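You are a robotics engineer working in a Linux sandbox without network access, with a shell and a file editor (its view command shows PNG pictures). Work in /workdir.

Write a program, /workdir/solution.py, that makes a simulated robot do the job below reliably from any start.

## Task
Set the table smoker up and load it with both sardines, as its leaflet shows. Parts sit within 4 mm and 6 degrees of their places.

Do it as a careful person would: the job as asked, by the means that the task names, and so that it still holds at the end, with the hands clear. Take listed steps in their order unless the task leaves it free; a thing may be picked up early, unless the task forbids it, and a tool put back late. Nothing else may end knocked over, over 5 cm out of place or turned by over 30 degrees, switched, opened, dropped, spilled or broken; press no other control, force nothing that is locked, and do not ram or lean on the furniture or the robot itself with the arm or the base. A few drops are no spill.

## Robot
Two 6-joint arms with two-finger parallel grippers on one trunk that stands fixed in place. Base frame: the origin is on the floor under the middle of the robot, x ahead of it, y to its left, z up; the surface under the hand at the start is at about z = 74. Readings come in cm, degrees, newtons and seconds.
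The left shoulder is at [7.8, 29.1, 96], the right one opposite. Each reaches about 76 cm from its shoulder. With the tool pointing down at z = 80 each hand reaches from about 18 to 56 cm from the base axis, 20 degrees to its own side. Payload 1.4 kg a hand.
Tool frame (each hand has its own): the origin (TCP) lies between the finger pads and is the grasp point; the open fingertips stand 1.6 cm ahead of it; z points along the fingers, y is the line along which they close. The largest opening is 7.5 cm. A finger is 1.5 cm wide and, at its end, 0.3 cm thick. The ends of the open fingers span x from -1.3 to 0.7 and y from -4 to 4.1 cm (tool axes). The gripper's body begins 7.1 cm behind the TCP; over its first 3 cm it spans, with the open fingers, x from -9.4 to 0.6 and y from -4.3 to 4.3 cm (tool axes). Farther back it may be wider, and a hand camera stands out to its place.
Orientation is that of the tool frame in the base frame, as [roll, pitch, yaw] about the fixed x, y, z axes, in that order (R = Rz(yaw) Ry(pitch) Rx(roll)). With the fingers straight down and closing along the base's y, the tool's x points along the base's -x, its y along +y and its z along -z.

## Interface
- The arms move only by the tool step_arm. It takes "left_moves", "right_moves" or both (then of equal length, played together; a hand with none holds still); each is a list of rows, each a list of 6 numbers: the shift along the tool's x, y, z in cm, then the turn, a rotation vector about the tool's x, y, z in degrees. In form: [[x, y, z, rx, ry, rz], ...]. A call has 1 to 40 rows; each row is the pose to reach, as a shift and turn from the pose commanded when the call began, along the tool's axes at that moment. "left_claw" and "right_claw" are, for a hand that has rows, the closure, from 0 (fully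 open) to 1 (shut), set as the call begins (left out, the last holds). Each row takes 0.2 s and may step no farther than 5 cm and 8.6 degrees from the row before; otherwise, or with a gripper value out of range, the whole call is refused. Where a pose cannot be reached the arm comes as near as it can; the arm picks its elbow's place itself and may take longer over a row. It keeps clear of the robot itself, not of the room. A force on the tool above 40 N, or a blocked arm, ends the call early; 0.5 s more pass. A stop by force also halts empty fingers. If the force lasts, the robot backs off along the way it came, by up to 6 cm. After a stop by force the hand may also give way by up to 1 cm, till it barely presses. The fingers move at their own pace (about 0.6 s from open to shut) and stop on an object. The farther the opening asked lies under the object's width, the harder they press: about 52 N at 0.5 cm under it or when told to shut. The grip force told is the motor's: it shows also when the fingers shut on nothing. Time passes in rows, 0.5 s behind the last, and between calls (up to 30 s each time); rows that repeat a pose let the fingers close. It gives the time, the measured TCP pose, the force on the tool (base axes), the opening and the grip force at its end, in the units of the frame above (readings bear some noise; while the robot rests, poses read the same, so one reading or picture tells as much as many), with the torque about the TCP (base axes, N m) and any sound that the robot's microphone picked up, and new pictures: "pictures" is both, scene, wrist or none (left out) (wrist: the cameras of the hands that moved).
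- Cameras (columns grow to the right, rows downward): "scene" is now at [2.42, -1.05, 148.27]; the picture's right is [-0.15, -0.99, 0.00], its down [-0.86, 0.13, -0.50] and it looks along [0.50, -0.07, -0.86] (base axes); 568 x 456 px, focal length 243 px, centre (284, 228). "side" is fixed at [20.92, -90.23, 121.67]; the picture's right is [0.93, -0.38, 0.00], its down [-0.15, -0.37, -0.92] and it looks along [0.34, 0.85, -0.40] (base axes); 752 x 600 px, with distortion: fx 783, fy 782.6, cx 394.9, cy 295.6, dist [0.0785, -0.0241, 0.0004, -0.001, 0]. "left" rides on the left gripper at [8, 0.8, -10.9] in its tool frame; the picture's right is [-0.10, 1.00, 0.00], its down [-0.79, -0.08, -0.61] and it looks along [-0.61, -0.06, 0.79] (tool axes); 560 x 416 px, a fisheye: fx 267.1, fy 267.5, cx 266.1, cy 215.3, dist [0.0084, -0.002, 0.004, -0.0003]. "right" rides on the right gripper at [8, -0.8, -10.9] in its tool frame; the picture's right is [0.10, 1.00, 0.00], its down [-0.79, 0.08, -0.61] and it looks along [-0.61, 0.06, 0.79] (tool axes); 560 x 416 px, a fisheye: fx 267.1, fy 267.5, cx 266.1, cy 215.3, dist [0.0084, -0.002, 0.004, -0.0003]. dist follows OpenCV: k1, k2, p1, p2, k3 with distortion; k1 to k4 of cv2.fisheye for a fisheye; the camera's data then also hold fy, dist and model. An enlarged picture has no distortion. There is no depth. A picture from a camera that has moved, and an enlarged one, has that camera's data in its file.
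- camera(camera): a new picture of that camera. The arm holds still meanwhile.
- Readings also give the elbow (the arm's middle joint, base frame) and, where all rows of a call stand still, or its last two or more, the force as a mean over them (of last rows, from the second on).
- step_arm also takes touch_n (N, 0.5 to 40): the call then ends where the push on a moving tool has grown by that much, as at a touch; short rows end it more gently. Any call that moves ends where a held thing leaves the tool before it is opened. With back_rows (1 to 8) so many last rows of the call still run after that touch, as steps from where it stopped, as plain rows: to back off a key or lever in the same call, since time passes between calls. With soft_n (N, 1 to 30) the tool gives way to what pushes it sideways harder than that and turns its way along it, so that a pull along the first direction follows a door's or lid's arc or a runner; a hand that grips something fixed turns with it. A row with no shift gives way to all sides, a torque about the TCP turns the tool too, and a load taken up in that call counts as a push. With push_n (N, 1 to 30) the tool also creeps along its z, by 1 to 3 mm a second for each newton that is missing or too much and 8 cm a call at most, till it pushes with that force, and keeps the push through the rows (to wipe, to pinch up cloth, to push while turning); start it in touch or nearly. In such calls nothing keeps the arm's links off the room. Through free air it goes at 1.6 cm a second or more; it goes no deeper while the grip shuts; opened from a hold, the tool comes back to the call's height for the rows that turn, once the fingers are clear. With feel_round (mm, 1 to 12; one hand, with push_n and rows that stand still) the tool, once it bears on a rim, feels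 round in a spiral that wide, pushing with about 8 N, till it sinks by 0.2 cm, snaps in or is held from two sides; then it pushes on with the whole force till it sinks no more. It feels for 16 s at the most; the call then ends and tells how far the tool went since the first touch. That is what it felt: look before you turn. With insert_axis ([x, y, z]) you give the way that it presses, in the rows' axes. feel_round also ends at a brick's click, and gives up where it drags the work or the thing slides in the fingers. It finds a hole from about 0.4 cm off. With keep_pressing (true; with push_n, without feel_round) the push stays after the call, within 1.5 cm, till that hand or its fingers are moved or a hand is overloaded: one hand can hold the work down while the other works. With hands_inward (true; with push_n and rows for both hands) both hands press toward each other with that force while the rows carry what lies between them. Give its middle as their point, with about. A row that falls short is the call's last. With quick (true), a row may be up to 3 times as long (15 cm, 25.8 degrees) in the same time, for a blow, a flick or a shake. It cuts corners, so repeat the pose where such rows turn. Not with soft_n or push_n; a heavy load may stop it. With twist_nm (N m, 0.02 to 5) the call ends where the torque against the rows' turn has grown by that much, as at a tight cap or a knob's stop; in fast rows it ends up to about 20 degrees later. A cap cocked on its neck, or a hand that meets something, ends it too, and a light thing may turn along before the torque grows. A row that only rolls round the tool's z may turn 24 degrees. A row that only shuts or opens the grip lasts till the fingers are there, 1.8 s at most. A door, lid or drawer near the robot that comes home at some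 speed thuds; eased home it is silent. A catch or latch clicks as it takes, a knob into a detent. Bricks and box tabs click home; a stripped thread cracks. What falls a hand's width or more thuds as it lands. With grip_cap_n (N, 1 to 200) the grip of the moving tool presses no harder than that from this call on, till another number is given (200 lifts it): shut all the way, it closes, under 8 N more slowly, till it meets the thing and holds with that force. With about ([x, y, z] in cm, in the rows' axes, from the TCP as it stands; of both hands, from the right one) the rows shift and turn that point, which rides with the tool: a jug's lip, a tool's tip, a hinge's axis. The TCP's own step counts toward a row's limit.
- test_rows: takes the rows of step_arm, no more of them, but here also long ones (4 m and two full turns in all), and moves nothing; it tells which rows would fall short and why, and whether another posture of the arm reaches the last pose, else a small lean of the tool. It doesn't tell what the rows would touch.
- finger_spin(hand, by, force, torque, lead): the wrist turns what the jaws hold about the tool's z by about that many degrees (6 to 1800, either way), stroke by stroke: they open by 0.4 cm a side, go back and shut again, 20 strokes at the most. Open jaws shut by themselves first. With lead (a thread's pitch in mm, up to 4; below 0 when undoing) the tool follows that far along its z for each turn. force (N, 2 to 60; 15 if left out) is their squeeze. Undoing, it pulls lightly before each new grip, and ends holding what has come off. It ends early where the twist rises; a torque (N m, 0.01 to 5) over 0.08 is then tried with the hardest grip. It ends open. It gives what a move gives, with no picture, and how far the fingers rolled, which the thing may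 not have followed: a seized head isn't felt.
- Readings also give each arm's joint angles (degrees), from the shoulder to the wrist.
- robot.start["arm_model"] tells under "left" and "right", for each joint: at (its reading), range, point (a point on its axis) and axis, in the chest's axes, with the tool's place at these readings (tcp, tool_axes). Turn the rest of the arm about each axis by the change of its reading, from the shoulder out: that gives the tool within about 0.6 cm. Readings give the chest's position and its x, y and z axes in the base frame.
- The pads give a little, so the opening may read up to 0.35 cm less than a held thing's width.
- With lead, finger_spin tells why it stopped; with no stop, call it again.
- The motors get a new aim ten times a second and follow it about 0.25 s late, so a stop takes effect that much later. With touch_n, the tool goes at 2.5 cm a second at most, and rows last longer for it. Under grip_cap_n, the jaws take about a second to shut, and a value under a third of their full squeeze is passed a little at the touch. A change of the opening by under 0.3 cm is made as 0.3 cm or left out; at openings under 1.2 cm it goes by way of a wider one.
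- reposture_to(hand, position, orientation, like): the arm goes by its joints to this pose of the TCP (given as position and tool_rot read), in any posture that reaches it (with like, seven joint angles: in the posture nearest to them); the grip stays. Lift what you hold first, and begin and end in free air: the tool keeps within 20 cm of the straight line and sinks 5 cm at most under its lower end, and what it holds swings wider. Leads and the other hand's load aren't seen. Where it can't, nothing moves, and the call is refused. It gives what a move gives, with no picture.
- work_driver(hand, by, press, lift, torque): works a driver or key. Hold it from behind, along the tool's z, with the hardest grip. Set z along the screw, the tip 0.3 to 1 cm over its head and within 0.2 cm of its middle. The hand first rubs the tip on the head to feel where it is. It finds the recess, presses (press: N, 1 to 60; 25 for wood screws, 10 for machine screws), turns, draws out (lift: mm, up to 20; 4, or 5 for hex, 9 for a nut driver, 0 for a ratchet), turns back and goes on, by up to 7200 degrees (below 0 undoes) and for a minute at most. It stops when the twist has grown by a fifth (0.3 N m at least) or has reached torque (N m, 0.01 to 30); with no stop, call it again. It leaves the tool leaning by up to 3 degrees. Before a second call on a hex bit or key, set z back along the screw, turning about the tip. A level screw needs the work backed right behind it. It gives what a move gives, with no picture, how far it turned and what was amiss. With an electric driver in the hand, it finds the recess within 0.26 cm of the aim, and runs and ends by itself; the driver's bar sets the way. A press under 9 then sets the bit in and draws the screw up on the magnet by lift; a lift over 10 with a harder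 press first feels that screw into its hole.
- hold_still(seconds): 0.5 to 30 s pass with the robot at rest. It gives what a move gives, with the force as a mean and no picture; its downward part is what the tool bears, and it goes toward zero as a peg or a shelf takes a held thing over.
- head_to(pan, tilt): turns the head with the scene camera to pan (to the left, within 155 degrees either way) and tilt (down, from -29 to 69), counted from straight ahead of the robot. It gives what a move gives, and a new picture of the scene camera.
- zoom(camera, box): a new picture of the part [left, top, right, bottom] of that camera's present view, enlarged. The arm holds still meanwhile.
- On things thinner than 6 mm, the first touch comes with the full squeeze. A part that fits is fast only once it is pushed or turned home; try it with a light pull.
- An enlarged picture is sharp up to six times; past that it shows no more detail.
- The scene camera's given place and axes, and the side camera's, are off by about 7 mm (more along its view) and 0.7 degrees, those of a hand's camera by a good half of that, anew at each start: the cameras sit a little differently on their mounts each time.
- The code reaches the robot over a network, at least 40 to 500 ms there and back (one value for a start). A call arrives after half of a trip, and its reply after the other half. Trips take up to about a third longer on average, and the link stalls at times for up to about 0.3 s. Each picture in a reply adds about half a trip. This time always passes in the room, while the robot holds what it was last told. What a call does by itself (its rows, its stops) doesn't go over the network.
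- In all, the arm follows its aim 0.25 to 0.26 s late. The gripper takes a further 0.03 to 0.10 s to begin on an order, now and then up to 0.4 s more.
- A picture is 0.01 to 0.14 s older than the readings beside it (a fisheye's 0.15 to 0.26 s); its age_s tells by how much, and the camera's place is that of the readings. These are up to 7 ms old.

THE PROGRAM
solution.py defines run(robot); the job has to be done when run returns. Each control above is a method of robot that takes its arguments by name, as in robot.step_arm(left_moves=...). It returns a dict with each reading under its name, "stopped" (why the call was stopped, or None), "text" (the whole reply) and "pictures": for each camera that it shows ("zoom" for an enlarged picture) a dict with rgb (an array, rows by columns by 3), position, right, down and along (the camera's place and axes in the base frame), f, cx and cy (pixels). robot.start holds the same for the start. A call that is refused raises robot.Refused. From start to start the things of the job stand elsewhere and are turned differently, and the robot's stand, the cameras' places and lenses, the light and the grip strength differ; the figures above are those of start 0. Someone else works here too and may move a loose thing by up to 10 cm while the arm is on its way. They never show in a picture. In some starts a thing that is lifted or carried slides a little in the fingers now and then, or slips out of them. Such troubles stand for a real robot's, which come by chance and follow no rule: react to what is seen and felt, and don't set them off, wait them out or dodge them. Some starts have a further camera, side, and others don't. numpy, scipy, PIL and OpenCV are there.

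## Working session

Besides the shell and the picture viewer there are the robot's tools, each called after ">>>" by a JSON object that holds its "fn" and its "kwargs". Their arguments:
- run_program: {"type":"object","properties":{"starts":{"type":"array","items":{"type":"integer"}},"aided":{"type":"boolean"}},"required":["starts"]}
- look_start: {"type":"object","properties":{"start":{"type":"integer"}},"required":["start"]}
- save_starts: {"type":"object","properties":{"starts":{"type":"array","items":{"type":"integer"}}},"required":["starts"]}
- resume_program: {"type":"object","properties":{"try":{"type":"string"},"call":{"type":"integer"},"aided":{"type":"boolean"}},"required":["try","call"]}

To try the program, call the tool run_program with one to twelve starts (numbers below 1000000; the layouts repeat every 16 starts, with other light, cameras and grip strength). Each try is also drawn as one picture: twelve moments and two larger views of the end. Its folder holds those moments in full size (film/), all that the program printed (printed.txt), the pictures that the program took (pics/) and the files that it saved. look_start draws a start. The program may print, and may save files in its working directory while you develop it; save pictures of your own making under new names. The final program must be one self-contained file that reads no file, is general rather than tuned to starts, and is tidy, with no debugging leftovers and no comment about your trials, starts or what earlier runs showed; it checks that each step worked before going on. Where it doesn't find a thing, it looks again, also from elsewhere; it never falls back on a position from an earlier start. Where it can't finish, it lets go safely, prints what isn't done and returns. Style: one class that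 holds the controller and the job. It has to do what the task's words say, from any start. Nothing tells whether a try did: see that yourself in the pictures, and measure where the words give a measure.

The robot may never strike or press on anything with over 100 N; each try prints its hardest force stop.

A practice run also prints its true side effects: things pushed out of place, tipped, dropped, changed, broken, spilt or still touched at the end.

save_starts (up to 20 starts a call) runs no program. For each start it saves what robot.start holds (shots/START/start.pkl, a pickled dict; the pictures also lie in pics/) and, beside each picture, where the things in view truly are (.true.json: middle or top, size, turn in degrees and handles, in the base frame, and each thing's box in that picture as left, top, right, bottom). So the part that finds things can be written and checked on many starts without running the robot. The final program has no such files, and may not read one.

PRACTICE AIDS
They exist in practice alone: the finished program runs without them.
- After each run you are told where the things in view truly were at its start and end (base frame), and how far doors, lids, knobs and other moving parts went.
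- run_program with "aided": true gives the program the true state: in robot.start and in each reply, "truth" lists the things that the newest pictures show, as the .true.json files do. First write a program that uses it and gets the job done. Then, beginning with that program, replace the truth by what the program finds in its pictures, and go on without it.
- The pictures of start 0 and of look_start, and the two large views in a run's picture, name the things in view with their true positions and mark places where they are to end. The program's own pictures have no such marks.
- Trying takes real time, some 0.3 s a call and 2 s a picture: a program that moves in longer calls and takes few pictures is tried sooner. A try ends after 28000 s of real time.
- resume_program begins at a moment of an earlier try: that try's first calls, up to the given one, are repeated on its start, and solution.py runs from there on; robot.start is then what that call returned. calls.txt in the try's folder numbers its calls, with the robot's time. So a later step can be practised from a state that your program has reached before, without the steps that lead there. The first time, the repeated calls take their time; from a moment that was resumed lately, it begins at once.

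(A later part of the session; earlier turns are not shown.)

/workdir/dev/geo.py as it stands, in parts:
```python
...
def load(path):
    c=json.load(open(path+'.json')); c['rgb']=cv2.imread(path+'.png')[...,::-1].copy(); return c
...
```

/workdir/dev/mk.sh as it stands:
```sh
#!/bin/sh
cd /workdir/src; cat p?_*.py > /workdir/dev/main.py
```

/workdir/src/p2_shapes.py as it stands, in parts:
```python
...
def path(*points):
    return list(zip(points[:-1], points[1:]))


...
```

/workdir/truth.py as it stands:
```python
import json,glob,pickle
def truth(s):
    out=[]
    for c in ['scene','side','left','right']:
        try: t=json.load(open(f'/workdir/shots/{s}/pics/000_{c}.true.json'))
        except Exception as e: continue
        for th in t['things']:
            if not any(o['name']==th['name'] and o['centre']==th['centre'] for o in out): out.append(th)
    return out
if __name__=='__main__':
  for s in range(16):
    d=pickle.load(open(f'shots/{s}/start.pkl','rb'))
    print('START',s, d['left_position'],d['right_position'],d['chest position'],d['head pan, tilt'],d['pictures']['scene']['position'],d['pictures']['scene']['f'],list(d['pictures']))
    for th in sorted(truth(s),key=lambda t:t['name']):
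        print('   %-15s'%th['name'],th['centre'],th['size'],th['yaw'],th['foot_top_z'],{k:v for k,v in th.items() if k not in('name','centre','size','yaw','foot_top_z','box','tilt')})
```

View /workdir/start0/pics/000_scene.png

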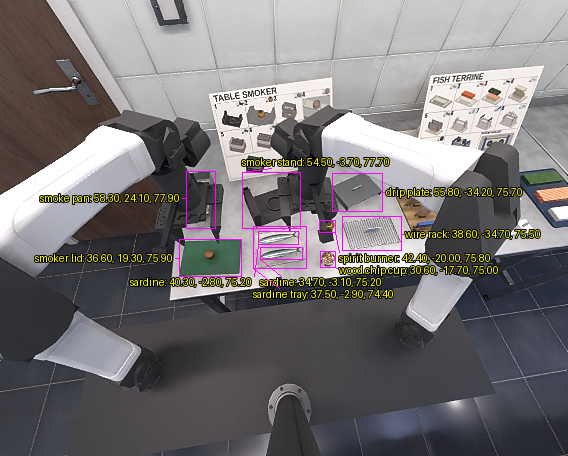

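```bash
cd /workdir; sh dev/mk.sh; cat dev/lay.py; python3 -c "
import pickle
d=pickle.load(open('shots/3/start.pkl','rb')) if __import__('os').path.exists('shots/3/start.pkl') else None
print(d.keys() if d else None)"; ls shots; ls shots/3/pics; cat shots/3/pics/*scene*.true.json | head -50
```

```text
from main import *
import sys,time; sys.path.insert(0,'/workdir')
from truth import truth
np.set_printoptions(linewidth=220,suppress=True)
NAME={'smoker stand':'stand','spirit burner':'burner','smoke pan':'pan','wood chip cup':'cup','drip plate':'plate','wire rack':'rack','smoker lid':'lid','sardine tray':'tray'}
def named(tr):
    L={}
    for t in tr:
        n=NAME.get(t['name'])
        if t['name']=='sardine': n='sardine 2' if 'sardine 1' in L else 'sardine 1'
        if n: L[n]=flat(*t['centre'][:2],t['foot_top_z'][0],t['yaw'])
    return L
def layout(s):
    L=named(truth(s))
    if 'tray' not in L: L['tray']=pose((L['sardine 1'][:3,3]+L['sardine 2'][:3,3])/2-[0,0,.4],L['sardine 1'][:3,:3])
    return L
dict_keys(['stopped', 'text', 'clock', 'left_position', 'left_tool_rot', 'left_wrist_force', 'left_moment', 'left_opening', 'left_grip_force', 'left_joint angles', 'left_elbow', 'right_position', 'right_tool_rot', 'right_wrist_force', 'right_moment', 'right_opening', 'right_grip_force', 'right_joint angles', 'right_elbow', 'chest position', 'chest axes', 'head pan, tilt', 'pictures', 'arm_model'])
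0
1
10
11
12
13
14
15
2
3
4
5
6
7
8
9
000_left.json
000_left.png
000_left.true.json
000_right.json
000_right.png
000_right.true.json
000_scene.json
000_scene.png
000_scene.true.json
000_side.json
000_side.png
000_side.true.json
{"time_s": 0.0, "things": [{"name": "smoker stand", "centre": [47.2, 4.9, 77.7], "size": [19.6, 12.8, 7.4], "yaw": -94.0, "tilt": 0, "foot_top_z": [74.0, 81.4], "box": [245, 178, 308, 229]}, {"name": "spirit burner", "centre": [48.2, -11.0, 75.8], "size": [5.0, 5.0, 3.6], "yaw": 172.0, "tilt": 0, "foot_top_z": [74.0, 77.6]}, {"name": "smoke pan", "centre": [52.1, 30.2, 77.9], "size": [21.2, 11.6, 7.8], "yaw": 82.0, "tilt": 0, "foot_top_z": [74.0, 81.8], "box": [167, 165, 237, 213]}, {"name": "wood chip cup", "centre": [57.3, -15.6, 75.0], "size": [4.5, 4.5, 2.0], "yaw": 163.0, "tilt": 0, "foot_top_z": [74.0, 76.0]}, {"name": "drip plate", "centre": [40.2, -23.9, 75.7], "size": [15.3, 10.6, 3.4], "yaw": 94.0, "tilt": 0, "foot_top_z": [74.0, 77.4], "box": [353, 211, 401, 244]}, {"name": "wire rack", "centre": [26.2, -21.5, 75.5], "size": [17.4, 10.6, 3.0], "yaw": -98.0, "tilt": 0, "foot_top_z": [74.0, 77.0], "box": [337, 251, 399, 295]}, {"name": "sardine", "centre": [28.1, -1.2, 75.2], "size": [13.6, 2.8, 1.6], "yaw": -100.0, "tilt": 0, "foot_top_z": [74.4, 76.0], "box": [276, 257, 322, 271]}, {"name": "sardine", "centre": [33.6, -2.2, 75.2], "size": [13.6, 2.8, 1.6], "yaw": -100.0, "tilt": 0, "foot_top_z": [74.4, 76.0], "box": [280, 240, 324, 254]}, {"name": "smoker lid", "centre": [34.4, 29.5, 75.9], "size": [18.8, 12.0, 3.8], "yaw": 73.0, "tilt": 0, "foot_top_z": [74.0, 77.8], "box": [163, 218, 235, 268]}, {"name": "sardine tray", "centre": [30.9, -1.7, 74.4], "size": [16.0, 12.5, 0.9], "yaw": -100.0, "tilt": 0, "foot_top_z": [74.0, 74.9], "box":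 [270, 233, 329, 280]}, {"name": "wall clamp", "centre": [32.4, -43.3, 76.5], "size": [1.2, 7.8, 3.4], "yaw": 0.0, "tilt": 0, "foot_top_z": [74.8, 78.2], "box": [427, 247, 460, 254]}, {"name": "end wall", "centre": [37.2, -44.0, 78.5], "size": [5.2, 0.4, 7.4], "yaw": -90.0, "tilt": 0, "foot_top_z": [74.8, 82.2], "box": [430, 227, 461, 240]}]}
```

>>> {"fn": "run_program", "kwargs": {"starts": [3], "aided": true}}

```text
start 3: the program ran to its end; ended at 578 s after 445 calls; force stops 0; side effects: smoker rack is still touched; picture: runs/008_start3/film.png
truly, at the start (base frame, cm): smoker stand middle [47.2, 4.9, 77.7], turned -94.0 degrees; spirit burner middle [48.2, -11.0, 75.8], turned 172.0 degrees; smoke pan middle [52.1, 30.2, 77.9], turned 82.0 degrees; wood chip cup middle [57.3, -15.6, 75.0], turned 163.0 degrees; drip plate middle [40.2, -23.9, 75.7], turned 94.0 degrees; wire rack middle [26.2, -21.5, 75.5], turned -98.0 degrees; sardine middle [28.1, -1.2, 75.2], turned -100.0 degrees; sardine middle [33.6, -2.2, 75.2], turned -100.0 degrees; smoker lid middle [34.4, 29.5, 75.9], turned 73.0 degrees; sardine tray middle [30.9, -1.7, 74.4], turned -100.0 degrees; wall clamp middle [32.4, -43.3, 76.5], turned 0.0 degrees; end wall middle [37.2, -44.0, 78.5], turned -90.0 degrees
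truly, at the end (base frame, cm): smoker stand middle [47.2, 4.9, 77.7], turned -94.0 degrees; spirit burner middle [47.1, 4.9, 76.4], turned -115.0 degrees; smoke pan middle [47.1, 4.8, 84.1], turned 86.0 degrees; wood chip cup middle [47.2, 4.8, 81.6], turned -172.0 degrees; drip plate middle [47.2, 4.9, 82.3], turned 86.0 degrees; wire rack middle [46.9, 4.8, 89.4], turned -94.0 degrees; sardine middle [28.1, -1.2, 75.2], turned -100.0 degrees; sardine middle [33.6, -2.2, 75.2], turned -100.0 degrees; smoker lid middle [34.4, 29.5, 75.9], turned 73.0 degrees; wall clamp middle [32.4, -43.3, 76.5], turned 0.0 degrees; end wall middle [37.2, -44.0, 78.5], turned -90.0 degrees; sardine tray middle [30.9, -1.7, 74.4], turned -100.0 degrees; long wall middle [42.0, -48.5, 78.5], turned -90.0 degrees; wall clamp middle [32.4, -53.7, 76.5], turned 0.0 degrees; end wall middle [37.2, -53.0, 78.5], turned -90.0 degrees; draining rack middle [39.6, -48.5, 75.0], turned -90.0 degrees
.py", line 1244, in step
    self.carry(name, plan, support)
    ~~~~~~~~~~^^^^^^^^^^^^^^^^^^^^^
  File "/workdir/dev/tracer.py", line 51, in carry
    return super().carry(name,plan,support)
           ~~~~~~~~~~~~~^^^^^^^^^^^^^^^^^^^
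  File "/workdir/dev/main.py", line 1186, in carry
    raise RuntimeError(f'the {name} does not go into its seat')
RuntimeError: the rack does not go into its seat

done 4 looks 271 real 725 [(577, 'rack', 'the rack does not go into its seat')]
```

```bash
cd /workdir; cut -c1-200 runs/008_start3/trace.txt | head -150
```

```text
   #1 scene sta*0.74 | sta[0.01 0.28 0.38][0.2 0.3 -0.5] 
   #2 scene pan*0.81 | pan[0.04 0.39 0.05][0.3 0.2 0.4] 
   #3 scene lid*0.96 | lid[-0.14 -0.21 0.09][-0.1 0.1 -0.0] 
   #4 scene pla*0.89 | pla[0.02 -0.24 0.01][0.0 -0.0 -0.1] 
   #5 scene sta 0.44 bur*0.84 | bur[-0.05 0.22 -0.14][0.0 0.0 -0.0] 
   #6 scene tra*1.00 | tra[0.04 -0.36 0.20][0.0 0.1 0.1] 
   #7 scene tra 1.00 sar1*0.90 | sar[-0.72 -0.24 0.14][-0.0 -1.2 -1.9] 
   #8 scene sar1 0.93 tra 1.00 sar2*0.93 | sar[0.03 -0.11 0.03][0.0 0.1 0.2] 
   #9 scene tra 1.00 pla 0.70 rac*0.85 | rac[0.37 -0.14 0.09][0.0 0.1 0.1] 
   #10 scene cup*0.72 | cup[0.02 -0.13 0.08][-0.0 0.0 -0.0] 
FOUND sta[47.5 2.9]85 pan[52.6 28.4]82 lid[34.8 27.7]72 pla[40.1 -25.9]93 bur[48.3 -13.1]-0 tra[31.0 -3.5]80 sar[28.2 -3.0]-100 sar[33.7 -4.0]-100 rac[26.0 -23.4]82 cup[57.3 -17.8]-1
CARRY burner cost 0.2 stand [47.5 2.9 74.4]
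PICK burner right lean 20 (0, 0, 1.825) side 150 t=4 mount [0.00 0.00 0.00][0.0 0.0 0.0]
  drive r  25 dq [40.2 39.1 -22.2 -29.6 -15.5 68.6] qerr [0.16 0.51 -0.95 0.34 -0.29 0.26] err [0.26 0.17 0.04] F [0 -0 3]
  grip right 7.2 -> 7.21 0.0
   #11 right sta 0.68 pla 0.90 cup 0.84 bur*0.86 | bur[1.74 -0.37 -0.85][-0.5 0.9 -2.2] E[-0.85 -1.53 0.47][-0.6 0.6 2.3]
  drive r  8 dq [2.6 5.3 0.5 -4.8 -1.2 0.4] qerr [-0.15 -0.17 -0.14 -0.26 0.29 -0.07] err [0.23 0.07 0.20] F [-6 -4 1]
   #12 right sta 0.63 pla 0.74 cup 0.79 bur*0.83 | bur[0.17 0.15 0.07][-0.0 0.2 0.3] E[-0.71 -1.67 0.52][-0.3 0.6 2.1]
 steer right 0.2 0.4 [-0.05 -0.00 -0.30] side 0.05
 steer right 0.22 0.2 [-0.05 -0.00 -1.84] side 0.05
  drive r C 6 dq [0.0 2.5 0.0 -1.6 0.0 0.3] qerr [0.03 -0.34 -0.11 -0.39 -0.13 -0.11] err [0.31 0.13 0.33] F [-4 -3 1]
   #13 right sta 0.65 pla 0.92 cup 0.67 bur*0.82 | bur[-0.06 -0.03 -0.00][0.0 -0.1 -0.1] E[-0.74 -1.63 0.51][-0.5 0.6 2.1]
    miss [-0.34 -0.15 -0.35] side 0.38 z [-0.36 -0.33]
  drive r C 3 dq [-1.8 0.0 0.0 0.7 4.7 -0.7] qerr [-0.01 0.31 -0.00 0.86 0.06 -0.09] err [-0.43 -0.19 -0.26] F [-7 -3 0]
   #14 right sta 0.67 pla 0.88 cup 0.79 bur*0.83 | bur[-0.17 -0.06 0.13][0.1 -0.3 0.0] E[-0.65 -1.46 0.36][-0.7 0.5 1.9]
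    miss [0.46 0.01 0.04] side 0.49 z [-0.03 0.18]
  drive r C 3 dq [0.0 0.0 0.0 -1.0 -0.6 0.0] qerr [-0.07 -0.01 0.07 0.12 0.29 -0.25] err [-0.11 -0.03 -0.03] F [-6 -3 2]
   #15 right sta 0.65 pla 0.81 cup 0.73 bur*0.78 | bur[-0.06 0.03 0.10][-0.1 -0.1 0.0] E[-0.57 -1.42 0.30][-0.7 0.6 1.9]
    miss [0.17 -0.05 -0.01] side 0.21 z [-0.08 0.11]
  grip right 0 -> 4.85 26.2
  drive r  7 dq [0.0 -3.0 -2.0 5.0 -0.0 0.0] qerr [-0.07 0.66 0.28 0.68 -0.09 0.01] err [-0.55 -0.34 -0.65] F [-1 0 -4]
   #16 right sta 0.68 pla 0.86 cup 0.81 bur*0.79 | bur[-0.06 0.02 0.07][0.5 -0.1 -0.1] E[-0.53 -1.46 0.48][-0.6 0.5 1.8]
  drive r  39 dq [15.6 10.9 -24.9 6.1 15.0 -53.1] qerr [0.04 0.08 -0.09 0.17 0.38 -0.29] err [-0.12 0.07 -0.03] F [1 0 1]
   #17 right lid 0.85 pan 0.59 bur*0.83 sta*0.72 | bur[0.01 -0.04 0.08][-0.3 0.4 0.7] E[1.13 -1.16 0.09][0.1 -0.5 1.9]
   #18 scene tra 1.00 bur*0.86 sta*0.66 | bur[0.03 -0.02 0.02][0.3 -0.3 0.1] 
  drive r  6 dq [0.0 11.0 -17.5 8.0 -0.5 -0.0] qerr [0.02 -0.59 1.10 -0.54 -0.28 0.07] err [-0.04 -0.11 0.03] F [-10 -9 -1]
   #19 right lid 0.85 pan 0.40 bur*0.84 sta*0.78 | bur[0.01 -0.02 0.03][0.0 0.2 0.3] E[1.19 -1.20 0.14][-0.1 -0.5 1.8]
   #20 scene tra 1.00 bur*0.88 sta*0.68 | bur[-0.01 -0.02 0.02][0.0 -0.2 0.1] 
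 steer burner 0.1 0.3 [0.04 0.12 -0.55] side 0.12
  drive r  4 dq [0.0 0.6 0.0 -0.7 0.0 0.5] qerr [0.05 0.29 -0.89 0.04 -0.13 -0.39] err [0.24 0.18 0.16] F [-8 -8 -0]
   #21 right lid 0.87 pan 0.50 bur*0.85 sta*0.73 | bur[0.00 -0.01 0.02][0.0 0.1 0.1] E[1.19 -1.25 0.18][-0.2 -0.4 1.7]
   #22 scene tra 1.00 bur*0.88 sta*0.66 | bur[0.01 0.00 0.00][0.0 0.0 -0.0] 
    miss [-0.30 -0.14 -0.12] side 0.33 z [-0.14 -0.09]
  drive r  3 dq [0.0 0.0 0.0 0.7 0.2 0.0] qerr [0.01 0.03 0.00 0.31 -0.05 0.29] err [-0.12 -0.08 -0.04] F [-8 -6 -1]
   #23 right lid 0.82 pan 0.34 bur*0.86 sta*0.72 | bur[0.00 -0.01 0.01][0.0 0.0 0.0] E[1.18 -1.29 0.24][-0.1 -0.5 1.8]
   #24 scene tra 1.00 bur*0.90 sta*0.67 | bur[-0.00 -0.00 0.01][0.0 -0.0 0.0] 
    miss [0.09 0.09 0.00] side 0.13 z [-0.02 0.02]
  drive r  3 dq [0.0 0.0 0.0 -0.3 0.0 0.1] qerr [-0.01 0.22 -0.49 0.32 0.10 0.28] err [-0.01 0.04 0.02] F [-9 -9 -1]
   #25 right lid 0.88 pan 0.43 bur*0.87 sta*0.74 | bur[0.00 -0.00 0.00][0.0 0.0 0.0] E[1.21 -1.31 0.25][-0.0 -0.5 1.7]
   #26 scene tra 1.00 bur*0.87 sta*0.66 | bur[0.01 0.00 -0.00][-0.0 0.0 -0.0] 
    miss [0.05 -0.01 -0.01] side 0.05 z [-0.04 0.02]
 steer burner 0.2 0.25 [0.05 -0.01 -1.11] side 0.05
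  drive r C 5 dq [0.0 1.3 0.0 -1.0 0.0 -0.3] qerr [0.04 0.19 -0.09 -0.10 -0.06 0.15] err [0.00 0.04 -0.13] F [-8 -8 1]
   #27 right lid 0.89 pan 0.42 bur*0.86 sta*0.74 | bur[-0.00 -0.00 0.00][-0.0 0.0 0.0] E[1.22 -1.31 0.25][-0.0 -0.5 1.8]
   #28 scene tra 1.00 bur*0.86 sta*0.68 | bur[0.01 -0.00 0.00][-0.0 -0.0 0.0] 
    miss [0.02 -0.03 0.13] side 0.04 z [0.10 0.15]
 steer burner 0.2 0.25 [0.02 -0.03 -0.20] side 0.04
  grip right 6.2 -> 6.19 0.1
  drive r  12 dq [-0.0 -0.6 -11.2 11.9 0.0 -0.0] qerr [0.09 1.76 -1.34 -0.02 0.07 -0.30] err [0.03 0.14 -0.97] F [-4 -3 -2]
   #29 right sta 0.78 lid 0.88 pan 0.58 bur*0.84 | bur[0.05 0.00 0.01][-1.0 -0.7 -0.9] E[1.19 -1.23 0.25][-0.0 -0.4 1.8]
   #30 scene tra 1.00 sta*0.69 bur*0.87 | bur[-0.02 0.02 0.02][-0.1 -0.0 -0.0] 
SEATED? burner [0.04 0.12 0.45 0.00] [0.03 0.03 0.54][-0.4 -0.2 -15.8]
CARRY pan cost 0.0 stand [47.4 3.4 80.2]
PICK pan left lean 10 (0, 5.7, 6.6000000000000005) side 82 t=77 mount [0.00 0.00 0.00][0.0 0.0 0.0]
  drive r  32 dq [-53.3 -69.0 78.2 6.2 -1.7 -14.0] qerr [-0.22 -2.43 -0.10 0.32 -0.16 -0.03] err [-0.19 -0.10 1.00] F [0 1 -4]
  drive l  26 dq [-19.2 31.5 -19.9 -10.8 -10.2 79.6] qerr [-0.18 0.35 -0.68 0.10 -0.10 0.29] err [0.29 -0.17 0.05] F [-1 -1 2]
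  grip left 3 -> 2.96 0.0
   #31 left lid 0.97 bur 0.76 sta 0.59 pan*0.67 | pan[-1.87 -1.32 0.32][0.6 -2.2 -3.5] E[-0.67 0.58 -0.71][-3.8 -0.9 1.3]
  drive l  7 dq [0.4 4.5 1.6 -1.9 1.4 -1.0] qerr [0.30 0.06 0.07 -0.16 0.16 -0.36] err [-0.01 0.26 -0.07] F [0 -0 2]
   #32 left lid 0.96 sta 1.00 pan*0.71 | pan[-0.00 -0.20 -0.25][0.4 0.2 -0.4] E[-0.88 0.59 -0.65][-3.8 -1.3 1.7]
 steer left 0.2 0.4 [0.05 -0.09 -0.10] side 0.11
 steer left 0.22 0.2 [0.05 -0.09 -2.90] side 0.11
  drive l C 8 dq [0.0 4.2 0.0 -2.3 -0.3 0.2] qerr [-0.01 0.02 0.19 0.01 -0.05 0.05] err [-0.12 -0.02 -0.08] F [-1 -1 2]
   #33 left lid 0.96 pan*0.74 | pan[0.01 0.12 0.04][-0.2 0.0 0.0] E[-0.81 0.61 -0.61][-3.8 -1.1 1.6]
    miss [0.21 -0.07 0.15] side 0.24 z [0.10 0.20]
  drive l C 3 dq [0.0 -0.2 0.0 0.0 -0.1 2.2] qerr [0.02 0.11 0.17 -0.34 0.04 -0.46] err [-0.02 0.03 -0.14] F [5 0 -1]
   #34 left lid 0.96 pan*0.75 | pan[0.00 0.05 0.02][-0.1 0.1 0.0] E[-0.78 0.60 -0.60][-3.7 -1.0 1.6]
    miss [0.02 -0.08 0.14] side 0.12 z [0.11 0.19]
  grip left 0 -> 0.27 57.2
  drive l  7 dq [0.0 -2.6 -2.8 5.4 0.0 0.0] qerr [-0.08 1.64 0.42 1.64 0.02 0.15] err [-1.30 -0.01 -1.15] F [-1 -0 -7]
   #35 left lid 0.97 pan*0.71 | pan[-0.01 -0.09 0.14][-0.9 0.7 0.7] E[-0.64 0.58 -0.26][-3.7 -1.0 1.6]
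  drive l  32 dq [-35.0 2.7 -25.9 12.9 -0.9 -40.7] qerr [0.16 0.33 -0.41 0.56 -1.02 0.19] err [-0.17 -0.09 -0.06] F [-9 6 -8]
   #36 left sar2 0.95 tra 0.79 sar1 0.92 rac 0.60 pan*0.72 | pan[-0.01 0.02 -0.07][0.2 -0.2 0.2] E[-1.45 -0.29 -0.25][-2.5 -2.4 2.0]
   #37 scene pan*0.77 sta*0.81 | pan[-0.23 -0.01 0.08][-0.6 0.1 -0.4] 
  drive l  6 dq [0.2 -0.0 4.6 -5.7 3.2 -0.5] qerr [0.09 -0.60 0.35 -0.50 -0.38 -0.27] err [0.05 -0.10 0.27] F [6 -4 -4]
   #38 left sar2 0.96 tra 0.66 sar1 0.92 rac 0.48 pan*0.71 | pan[-0.01 0.01 -0.02][0.1 -0.1 0.0] E[-1.33 -0.33 -0.35][-2.1 -2.8 1.7]
   #39 scene pan*0.77 sta*0.83 | pan[0.01 0.00 0.04][-0.2 -0.1 0.1] 
 steer pan 0.1 0.3 [0.06 0.29 -0.97] side 0.33
  drive l  5 dq [0.4 1.0 0.0 0.0 0.0 0.8] qerr [-0.16 -0.34 0.80 -0.75 0.35 -0.45] err [-0.05 -0.01 -0.10] F [-0 -2 -1]
   #40 left sar2 0.95 tra 0.74 sar1 0.95 rac 0.55 pan*0.75 | pan[-0.00 0.00 -0.01][0.0 -0.0 0.0] E[-1.39 -0.28 -0.34][-1.9 -2.8 1.6]
   #41 scene pan*0.76 sta*0.73 | pan[-0.03 0.00 0.01][-0.1 0.0 -0.0] 
    miss [0.02 -0.07 -0.06] side 0.10 z [-0.12 0.01]
 steer pan 0.2 0.25 [0.02 -0.07 -1.16] side 0.10
  drive l C 5 dq [0.0 1.5 0.0 -0.8 -0.1 0.2] qerr [0.01 -0.50 -0.24 -0.13 -0.24 0.15] err [0.17 -0.19 0.45] F [-3 2 -1]
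   #42 left sar2 0.93 tra 0.71 sar1 0.94 rac 0.62 pan*0.75 | pan[0.00 0.00 -0.00][0.0 0.0 -0.0] E[-1.33 -0.22 -0.35][-2.1 -2.8 1.6]
   #43 scene pan*0.75 sta*0.81 | pan[-0.03 -0.00 -0.00][-0.0 -0.1 -0.0] 
    miss [-0.30 0.23 -0.56] side 0.38 z [-0.63 -0.50]
  drive l C 4 dq [0.0 0.6 0.0 0.4 0.0 0.0] qerr [0.06 0.06 0.10 -0.23 -0.02 0.07] err [0.06 0.01 -0.09] F [-0 -0 -2]
   #44 left sar2 0.95 tra 0.72 sar1 0.95 rac 0.58 pan*0.75 | pan[0.00 0.00 -0.00][0.0 0.0 0.0] E[-1.31 -0.23 -0.34][-2.1 -2.8 1.5]
   #45 scene pan*0.77 sta*0.74 | pan[0.00 0.01 0.02][-0.1 0.0 0.0] 
    miss [-0.06 0.02 0.11] side 0.08 z [-0.04 0.25]
 steer pan 0.2 0.25 [-0.06 0.02 -0.59] side 0.08
  drive l C 4 dq [0.0 0.7 0.0 -0.3 0.0 0.0] qerr [-0.03 -0.41 -0.03 -0.22 0.02 0.05] err [0.13 -0.12 0.30] F [-2 2 -0]
   #46 left sar2 0.93 tra 0.73 sar1 0.92 rac 0.54 pan*0.74 | pan[0.00 -0.00 -0.00][0.0 0.0 0.0] E[-1.28 -0.22 -0.32][-2.0 -2.9 1.6]
   #47 scene pan*0.77 sta*0.78 | pan[-0.00 0.05 0.08][-0.3 -0.0 -0.1] 
    miss [-0.23 0.14 -0.27] side 0.28 z [-0.39 -0.14]
  drive l C 3 dq [0.0 0.3 0.0 0.3 0.0 0.0] qerr [0.02 -0.35 0.16 -0.41 -0.00 0.02] err [0.13 -0.08 0.18] F [-1 0 -1]
   #48 left sar2 0.93 tra 0.71 sar1 0.93 rac 0.66 pan*0.81 | pan[0.01 -0.00 -0.00][0.0 0.0 0.0] E[-1.28 -0.17 -0.24][-1.8 -3.0 1.5]
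   #49 scene pan*0.75 sta*0.81 | pan[0.01 -0.03 -0.03][0.1 -0.0 0.1] 
    miss [-0.23 0.13 -0.29] side 0.28 z [-0.40 -0.17]
 steer pan 0.1 0.3 [-0.23 0.13 1.51] side 0.28
  drive l  6 dq [0.0 -1.9 0.0 1.4 -0.1 -0.1] qerr [0.06 0.63 0.19 -0.44 -0.07 -0.04] err [0.03 0.01 -0.55] F [5 -4 -5]
   #50 left sar2 0.97 tra 0.71 sar1 0.94 rac 0.60 pan*0.74 | pan[-0.00 0.00 -0.00][0.0 -0.0 0.0] E[-1.24 -0.17 -0.24][-2.0 -2.9 1.6]
   #51 scene pan*0.78 sta*0.75 | pan[0.02 0.02 0.01][-0.1 -0.1 0.1] 
    miss [0.02 -0.08 0.65] side 0.09 z [0.55 0.76]
  drive l  4 dq [0.0 -0.8 0.0 0.3 -0.1 0.0] qerr [0.07 0.12 -0.00 0.01 0.04 -0.07] err [0.02 0.07 -0.08] F [7 -5 -4]
   #52 left sar2 0.95 tra 0.75 sar1 0.94 rac 0.56 pan*0.74 | pan[-0.00 0.00 0.00][-0.0 -0.0 0.0] E[-1.26 -0.20 -0.24][-1.8 -2.9 1.6]
   #53 scene pan*0.78 sta*0.77 | pan[0.03 -0.01 -0.01][-0.0 -0.1 0.1] 
    miss [0.03 -0.07 0.08] side 0.09 z [-0.06 0.21]
 steer pan 0.2 0.25 [0.03 -0.07 -1.02] side 0.09
  drive l C 5 dq [0.0 1.3 0.0 -0.7 0.0 0.2] qerr [-0.08 -0.49 0.04 -0.43 -0.06 -0.17] err [0.13 -0.20 0.32] F [1 0 -2]
   #54 left sar2 0.95 tra 0.72 sar1 0.92 rac 0.43 pan*0.74 | pan[-0.00 0.00 0.00][-0.0 -0.0 0.0] E[-1.31 -0.18 -0.27][-1.9 -2.8 1.6]
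   #55 scene pan*0.75 sta*0.84 | pan[-0.02 0.05 0.08][-0.3 -0.0 -0.1] 
    miss [-0.25 0.21 -0.35] side 0.36 z [-0.52 -0.17]
  drive l C 4 dq [0.0 0.4 0.0 0.4 0.1 0.2] qerr [0.04 -0.08 -0.11 -0.02 0.13 0.39] err [0.13 0.01 0.10] F [-3 3 -4]
   #56 left sar2 0.96 tra 0.76 sar1 0.94 rac 0.64 pan*0.77 | pan[0.00 -0.00 0.00][0.0 0.0 0.0] E[-1.36 -0.13 -0.23][-1.8 -2.9 1.4]
   #57 scene pan*0.77 sta*0.77 | pan[-0.07 -0.00 0.00][0.0 0.1 -0.1] 
    miss [-0.18 0.03 -0.20] side 0.22 z [-0.33 -0.07]
 steer pan 0.1 0.3 [-0.18 0.03 0.90] side 0.22
  drive l  5 dq [0.0 -1.2 0.0 0.8 -0.2 -0.2] qerr [-0.00 0.50 0.36 -0.22 0.01 -0.13] err [-0.12 0.08 -0.51] F [5 -3 -6]
   #58 left sar2 0.96 tra 0.68 sar1 0.93 rac 0.59 pan*0.74 | pan[-0.00 0.00 0.00][-0.0 -0.0 0.0] E[-1.22 -0.14 -0.22][-1.9 -2.9 1.4]
   #59 scene pan*0.79 sta*0.76 | pan[0.01 -0.33 -0.22][0.5 0.5 0.1] 
    miss [0.02 -0.20 0.24] side 0.25 z [0.09 0.39]
  drive l  3 dq [0.0 -0.5 0.0 0.0 -0.4 -0.3] qerr [0.03 -0.18 0.01 0.12 0.08 -0.16] err [-0.01 0.06 0.13] F [6 -3 -4]
   #60 left sar2 0.95 tra 0.74 sar1 0.93 rac 0.64 pan*0.73 | pan[-0.15 -0.25 0.25][0.3 -0.2 -0.7] E[-1.20 -0.15 -0.24][-1.8 -2.9 1.5]
   #61 scene pan*0.77 sta*0.77 | pan[0.06 -0.00 0.00][-0.0 -0.1 0.1] 
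    miss [0.20 -0.05 0.10] side 0.25 z [-0.11 0.31]
  drive l  3 dq [0.0 0.0 0.0 -0.3 0.2 0.2] qerr [0.06 0.03 -0.08 -0.23 0.07 0.05] err [0.15 -0.02 0.01] F [4 -4 -5]
   #62 left sar2 0.95 tra 0.71 sar1 0.95 rac 0.64 pan*0.74 | pan[0.00 -0.00 0.00][-0.0 0.0 0.0] E[-1.25 -0.21 -0.26][-1.6 -3.0 1.4]
   #63 scene pan*0.74 sta*0.80 | pan[0.02 -0.01 -0.01][0.0 -0.1 0.1] 
    miss [-0.09 0.04 0.01] side 0.12 z [-0.15 0.17]
  drive l  3 dq [0.0 0.0 0.0 0.2 0.0 0.1] qerr [-0.04 -0.12 0.14 -0.21 0.13 0.23] err [0.05 -0.02 0.02] F [6 -4 -4]
   #64 left sar2 0.94 tra 0.66 sar1 0.91 rac 0.62 pan*0.74 | pan[-0.00 0.00 0.00][-0.0 -0.0 0.0] E[-1.27 -0.19 -0.26][-1.7 -2.9 1.4]
   #65 scene pan*0.79 sta*0.79 | pan[0.02 -0.00 -0.00][-0.0 -0.0 0.0] 
    miss [-0.11 0.06 -0.03] side 0.18 z [-0.16 0.10]
  drive l  3 dq [-0.5 0.0 0.0 0.0 0.9 -1.0] qerr [-0.08 0.07 -0.22 0.59 -0.20 -0.03] err [-0.20 -0.00 0.05] F [2 -1 -5]
   #66 left sar2 0.97 tra 0.74 sar1 0.94 rac 0.51 pan*0.75 | pan[0.00 -0.00 0.00][-0.0 0.0 -0.0] E[-1.23 -0.12 -0.27][-1.8 -2.7 1.4]
   #67 scene pan*0.76 sta*0.77 | pan[-0.08 0.00 -0.01][-0.0 -0.0 -0.1] 
    miss [0.15 -0.13 -0.08] side 0.25 z [-0.21 0.06]
  drive l  3 dq [0.0 0.0 0.0 -0.3 0.0 0.3] qerr [-0.03 0.04 -0.14 0.39 0.13 -0.13] err [-0.08 0.08 0.04] F [-2 2 -5]
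```

View /workdir/runs/008_start3/film.png

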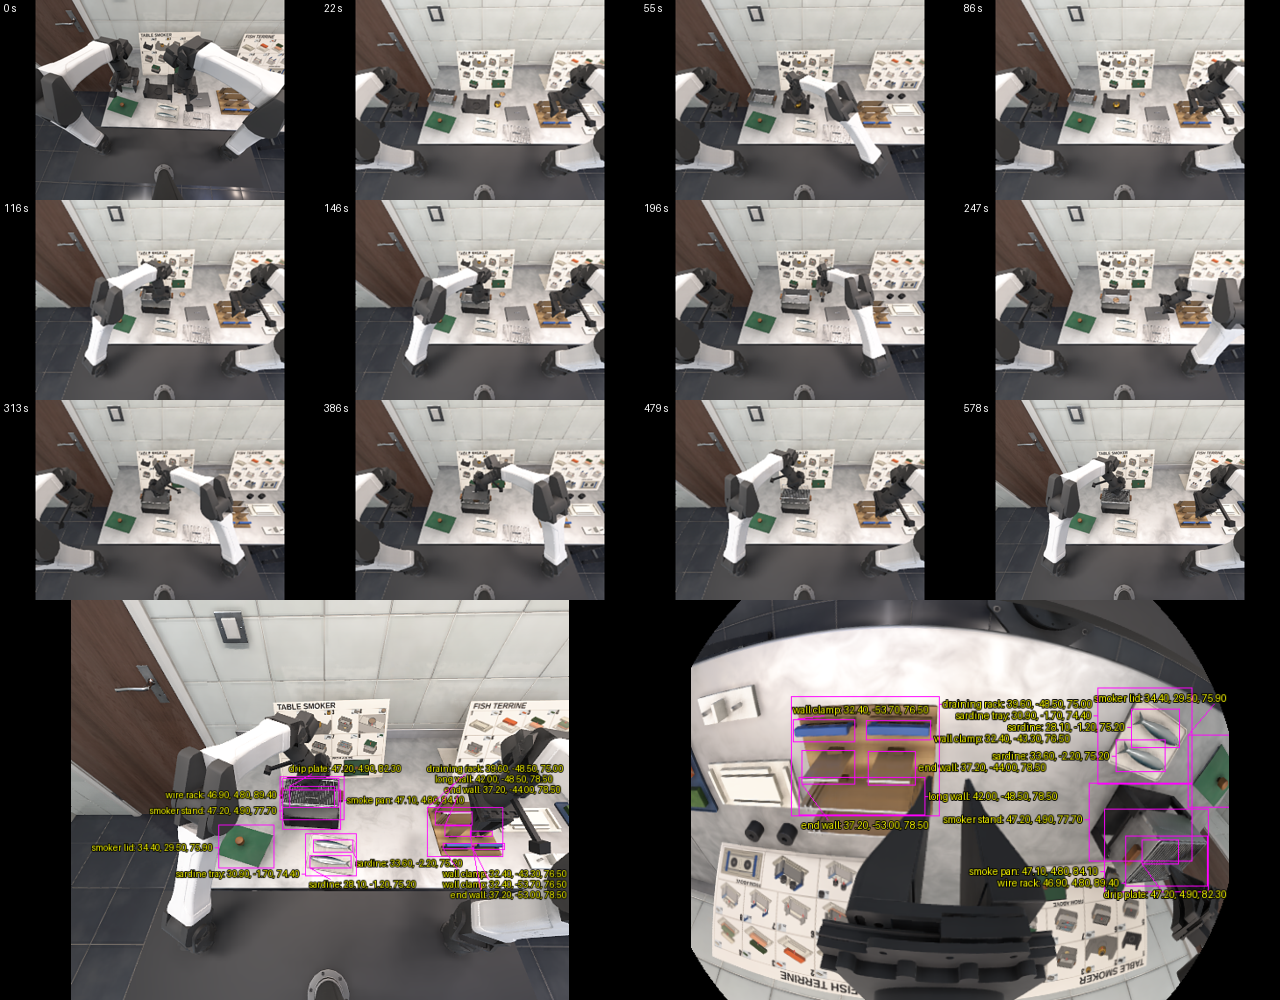

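```bash
cd /workdir; cat > dev/tr.sh <<'E'
#!/bin/sh
# tr.sh run from-pattern [lines]
awk -v p="$2" 'index($0,p){f=1} f' /workdir/runs/$1*/trace.txt | grep -v '^   #' | grep -v '^ steer' | sed -e 's/dq \[[^]]*\] //' -e 's/qerr \[[^]]*\] //' -e 's/0\./\./g' | cut -c1-130 | head -${3:-80}
E
chmod +x dev/tr.sh; grep -E 'SEATED|CARRY|PICK|grip' runs/008_start3/trace.txt | cut -c1-150; dev/tr.sh 008 'CARRY plate' 400 | grep miss | cut -c5- | paste - - - | head -40
```

```text
CARRY burner cost 0.2 stand [47.5 2.9 74.4]
PICK burner right lean 20 (0, 0, 1.825) side 150 t=4 mount [0.00 0.00 0.00][0.0 0.0 0.0]
  grip right 7.2 -> 7.21 0.0
  grip right 0 -> 4.85 26.2
  grip right 6.2 -> 6.19 0.1
SEATED? burner [0.04 0.12 0.45 0.00] [0.03 0.03 0.54][-0.4 -0.2 -15.8]
CARRY pan cost 0.0 stand [47.4 3.4 80.2]
PICK pan left lean 10 (0, 5.7, 6.6000000000000005) side 82 t=77 mount [0.00 0.00 0.00][0.0 0.0 0.0]
  grip left 3 -> 2.96 0.0
  grip left 0 -> 0.27 57.2
  grip left 2 -> 1.97 0.0
SEATED? pan [0.10 0.01 0.35 0.30] [-0.01 -0.10 6.21][-0.3 -0.2 0.3]
CARRY cup cost 0.3 pan [47.5 3.5 80.4]
PICK cup right lean 25 (0, 0, 1.4) side 164 t=177 mount [-0.06 0.08 -0.04][-0.1 -0.1 -0.1]
  grip right 6.4 -> 6.49 0.1
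  grip right 0 -> 4.4 13.4
  grip right 5.4 -> 5.41 0.1
SEATED? cup [0.22 0.02 0.94 0.00] [0.04 -0.22 0.22][1.0 -0.2 -60.8]
CARRY plate cost 1.0 pan [47.5 3.5 80.4]
PICK plate right lean 35 (0, 0, 3.0) side -87 t=238 mount [-0.06 0.10 0.03][-0.0 -0.1 -0.1]
  grip right 2.8 -> 2.81 0.0
  grip right 0 -> 0.31 57.5
  grip right 1.8 -> 1.8 0.1
SEATED? plate [0.07 0.15 0.59 0.47] [0.05 -0.04 0.35][0.4 0.4 0.5]
CARRY rack cost 0.6 pan [47.3 3.8 84.3]
PICK rack left lean 30 (0, 0, 2.0) side 82 t=431 mount [0.24 0.24 0.01][-0.1 0.1 -0.0]
  grip left 2.8 -> 2.79 0.0
  grip left 0 -> 0.32 56.6
miss [-.19 .03 .01] side .24 z [-.01 .02]	miss [.19 .01 -.01] side .21 z [-.04 .02]	miss [.13 -.01 .06] side .16 z [.05 .07]
miss [.21 -.06 .05] side .24 z [.03 .07]	miss [-.08 -.18 .05] side .25 z [.02 .07]	miss [-.07 -.12 .00] side .17 z [-.03 .03]
miss [.28 .07 .19] side .33 z [.10 .28]	miss [-.16 -.07 -.11] side .18 z [-.17 -.05]	miss [-.10 -.11 -.12] side .16 z [-.19 -.05]
miss [-.09 -.09 -.12] side .13 z [-.18 -.07]	miss [.18 .06 -.06] side .19 z [-.11 -.01]	miss [.16 .04 -.34] side .18 z [-.39 -.29]
miss [.15 .08 -.04] side .20 z [-.11 .03]	miss [.17 .06 -.25] side .19 z [-.32 -.19]	miss [.14 .06 -.23] side .17 z [-.29 -.17]
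miss [.06 .04 -.06] side .08 z [-.12 -.01]	miss [.14 .31 .29] side .37 z [.19 .39]	miss [.11 .27 .30] side .33 z [.21 .38]
miss [.12 .27 -.34] side .32 z [-.40 -.27]	miss [.05 .23 -.36] side .28 z [-.42 -.29]	miss [.20 .29 .40] side .40 z [.06 .75]
miss [.53 .42 -.18] side .69 z [-.21 -.16]	miss [.30 .11 -.14] side .34 z [-.24 -.03]	miss [-.19 -.12 -.12] side .26 z [-.31 .07]
miss [.06 .07 -.03] side .13 z [-.10 .05]	miss [-.14 -.02 -.35] side .16 z [-.40 -.29]	miss [-.13 -.02 .04] side .16 z [.03 .04]
miss [-.12 -.06 -.46] side .16 z [-.49 -.43]	miss [-.13 -.06 -.02] side .21 z [-.18 .14]	miss [.02 .06 .09] side .11 z [-.00 .18]
miss [-.10 -.11 -.18] side .19 z [-.21 -.15]	miss [-.09 -.12 -.30] side .19 z [-.33 -.28]	miss [-.10 -.07 .02] side .13 z [-.00 .04]
miss [.16 2.04 -3.13] side 2.26 z [-4.86 -1.40]	miss [-.15 .16 -3.01] side .25 z [-3.44 -2.58]	miss [-.09 -.45 2.90] side .48 z [2.16 3.63]
miss [.21 -.45 -.37] side .54 z [-.52 -.22]	miss [-.07 .01 -.15] side .08 z [-.37 .07]	miss [-.09 .03 -.16] side .09 z [-.40 .07]
miss [-.11 .05 -.14] side .12 z [-.39 .11]	miss [.04 .01 -.04] side .06 z [-.36 .27]	miss [-.02 -.08 -.34] side .16 z [-.46 -.23]
miss [.07 -.15 -.24] side .25 z [-.26 -.21]	miss [.10 -.31 -.62] side .39 z [-.83 -.41]	miss [.07 -.18 .30] side .23 z [.14 .45]
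miss [.09 .04 -.25] side .12 z [-.37 -.13]	miss [-.08 .12 .29] side .19 z [.15 .43]	miss [-.11 .03 .08] side .12 z [.03 .13]
miss [-.05 -.10 -.12] side .13 z [-.24 .01]	miss [-.12 -.12 -.36] side .18 z [-.40 -.31]	miss [-.07 -.10 -.17] side .13 z [-.20 -.14]
miss [.15 -.15 .40] side .23 z [.37 .44]	miss [-.08 -.22 .36] side .26 z [.34 .40]	miss [-.07 -.21 .33] side .25 z [.31 .37]
miss [.17 -.12 .21] side .22 z [.19 .25]	miss [-.03 .06 .07] side .10 z [.02 .13]	miss [-.35 -.03 .26] side .36 z [.12 .39]
miss [.04 .03 .10] side .09 z [.01 .20]	miss [.21 -.12 .06] side .24 z [-.18 .31]	miss [.12 .10 .15] side .23 z [.07 .24]
miss [.10 .14 -.15] side .21 z [-.43 .14]	miss [.11 -.12 .09] side .19 z [-.14 .32]	miss [-.02 .30 -.76] side .52 z [-1.31 -.22]
miss [-.08 .31 -.56] side .55 z [-.69 -.43]	miss [.07 .12 1.02] side .15 z [.60 1.43]	miss [.04 -.00 .38] side .06 z [.21 .54]
miss [1.03 -.17 -.01] side 1.13 z [-.08 .07]	miss [.71 -.10 -.05] side .84 z [-.13 .04]	miss [.21 -.16 -.05] side .32 z [-.21 .11]
miss [.02 .26 -.26] side .28 z [-.51 -.02]	miss [-.14 .21 -.57] side .27 z [-.80 -.33]	miss [.14 .21 -.69] side .26 z [-.91 -.46]
miss [.28 -.24 .69] side .39 z [.67 .71]	miss [.15 -.04 -.32] side .17 z [-.45 -.18]	miss [.07 -.11 .07] side .18 z [-.12 .25]
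miss [.05 .01 .04] side .06 z [-.09 .17]	miss [.08 .06 -.08] side .13 z [-.14 -.01]	miss [-.18 .10 -.09] side .29 z [-.16 -.02]
miss [-.03 -.01 -.32] side .10 z [-.66 .02]	miss [.04 .04 -.60] side .17 z [-1.27 .08]	miss [.14 -.41 .40] side .49 z [-.26 1.05]
miss [.00 .42 -.27] side .45 z [-.57 .03]	miss [.01 -.08 .01] side .12 z [-.07 .09]	miss [.18 -.01 -.55] side .22 z [-.62 -.48]
miss [.20 -.08 -.43] side .26 z [-.63 -.22]		
```

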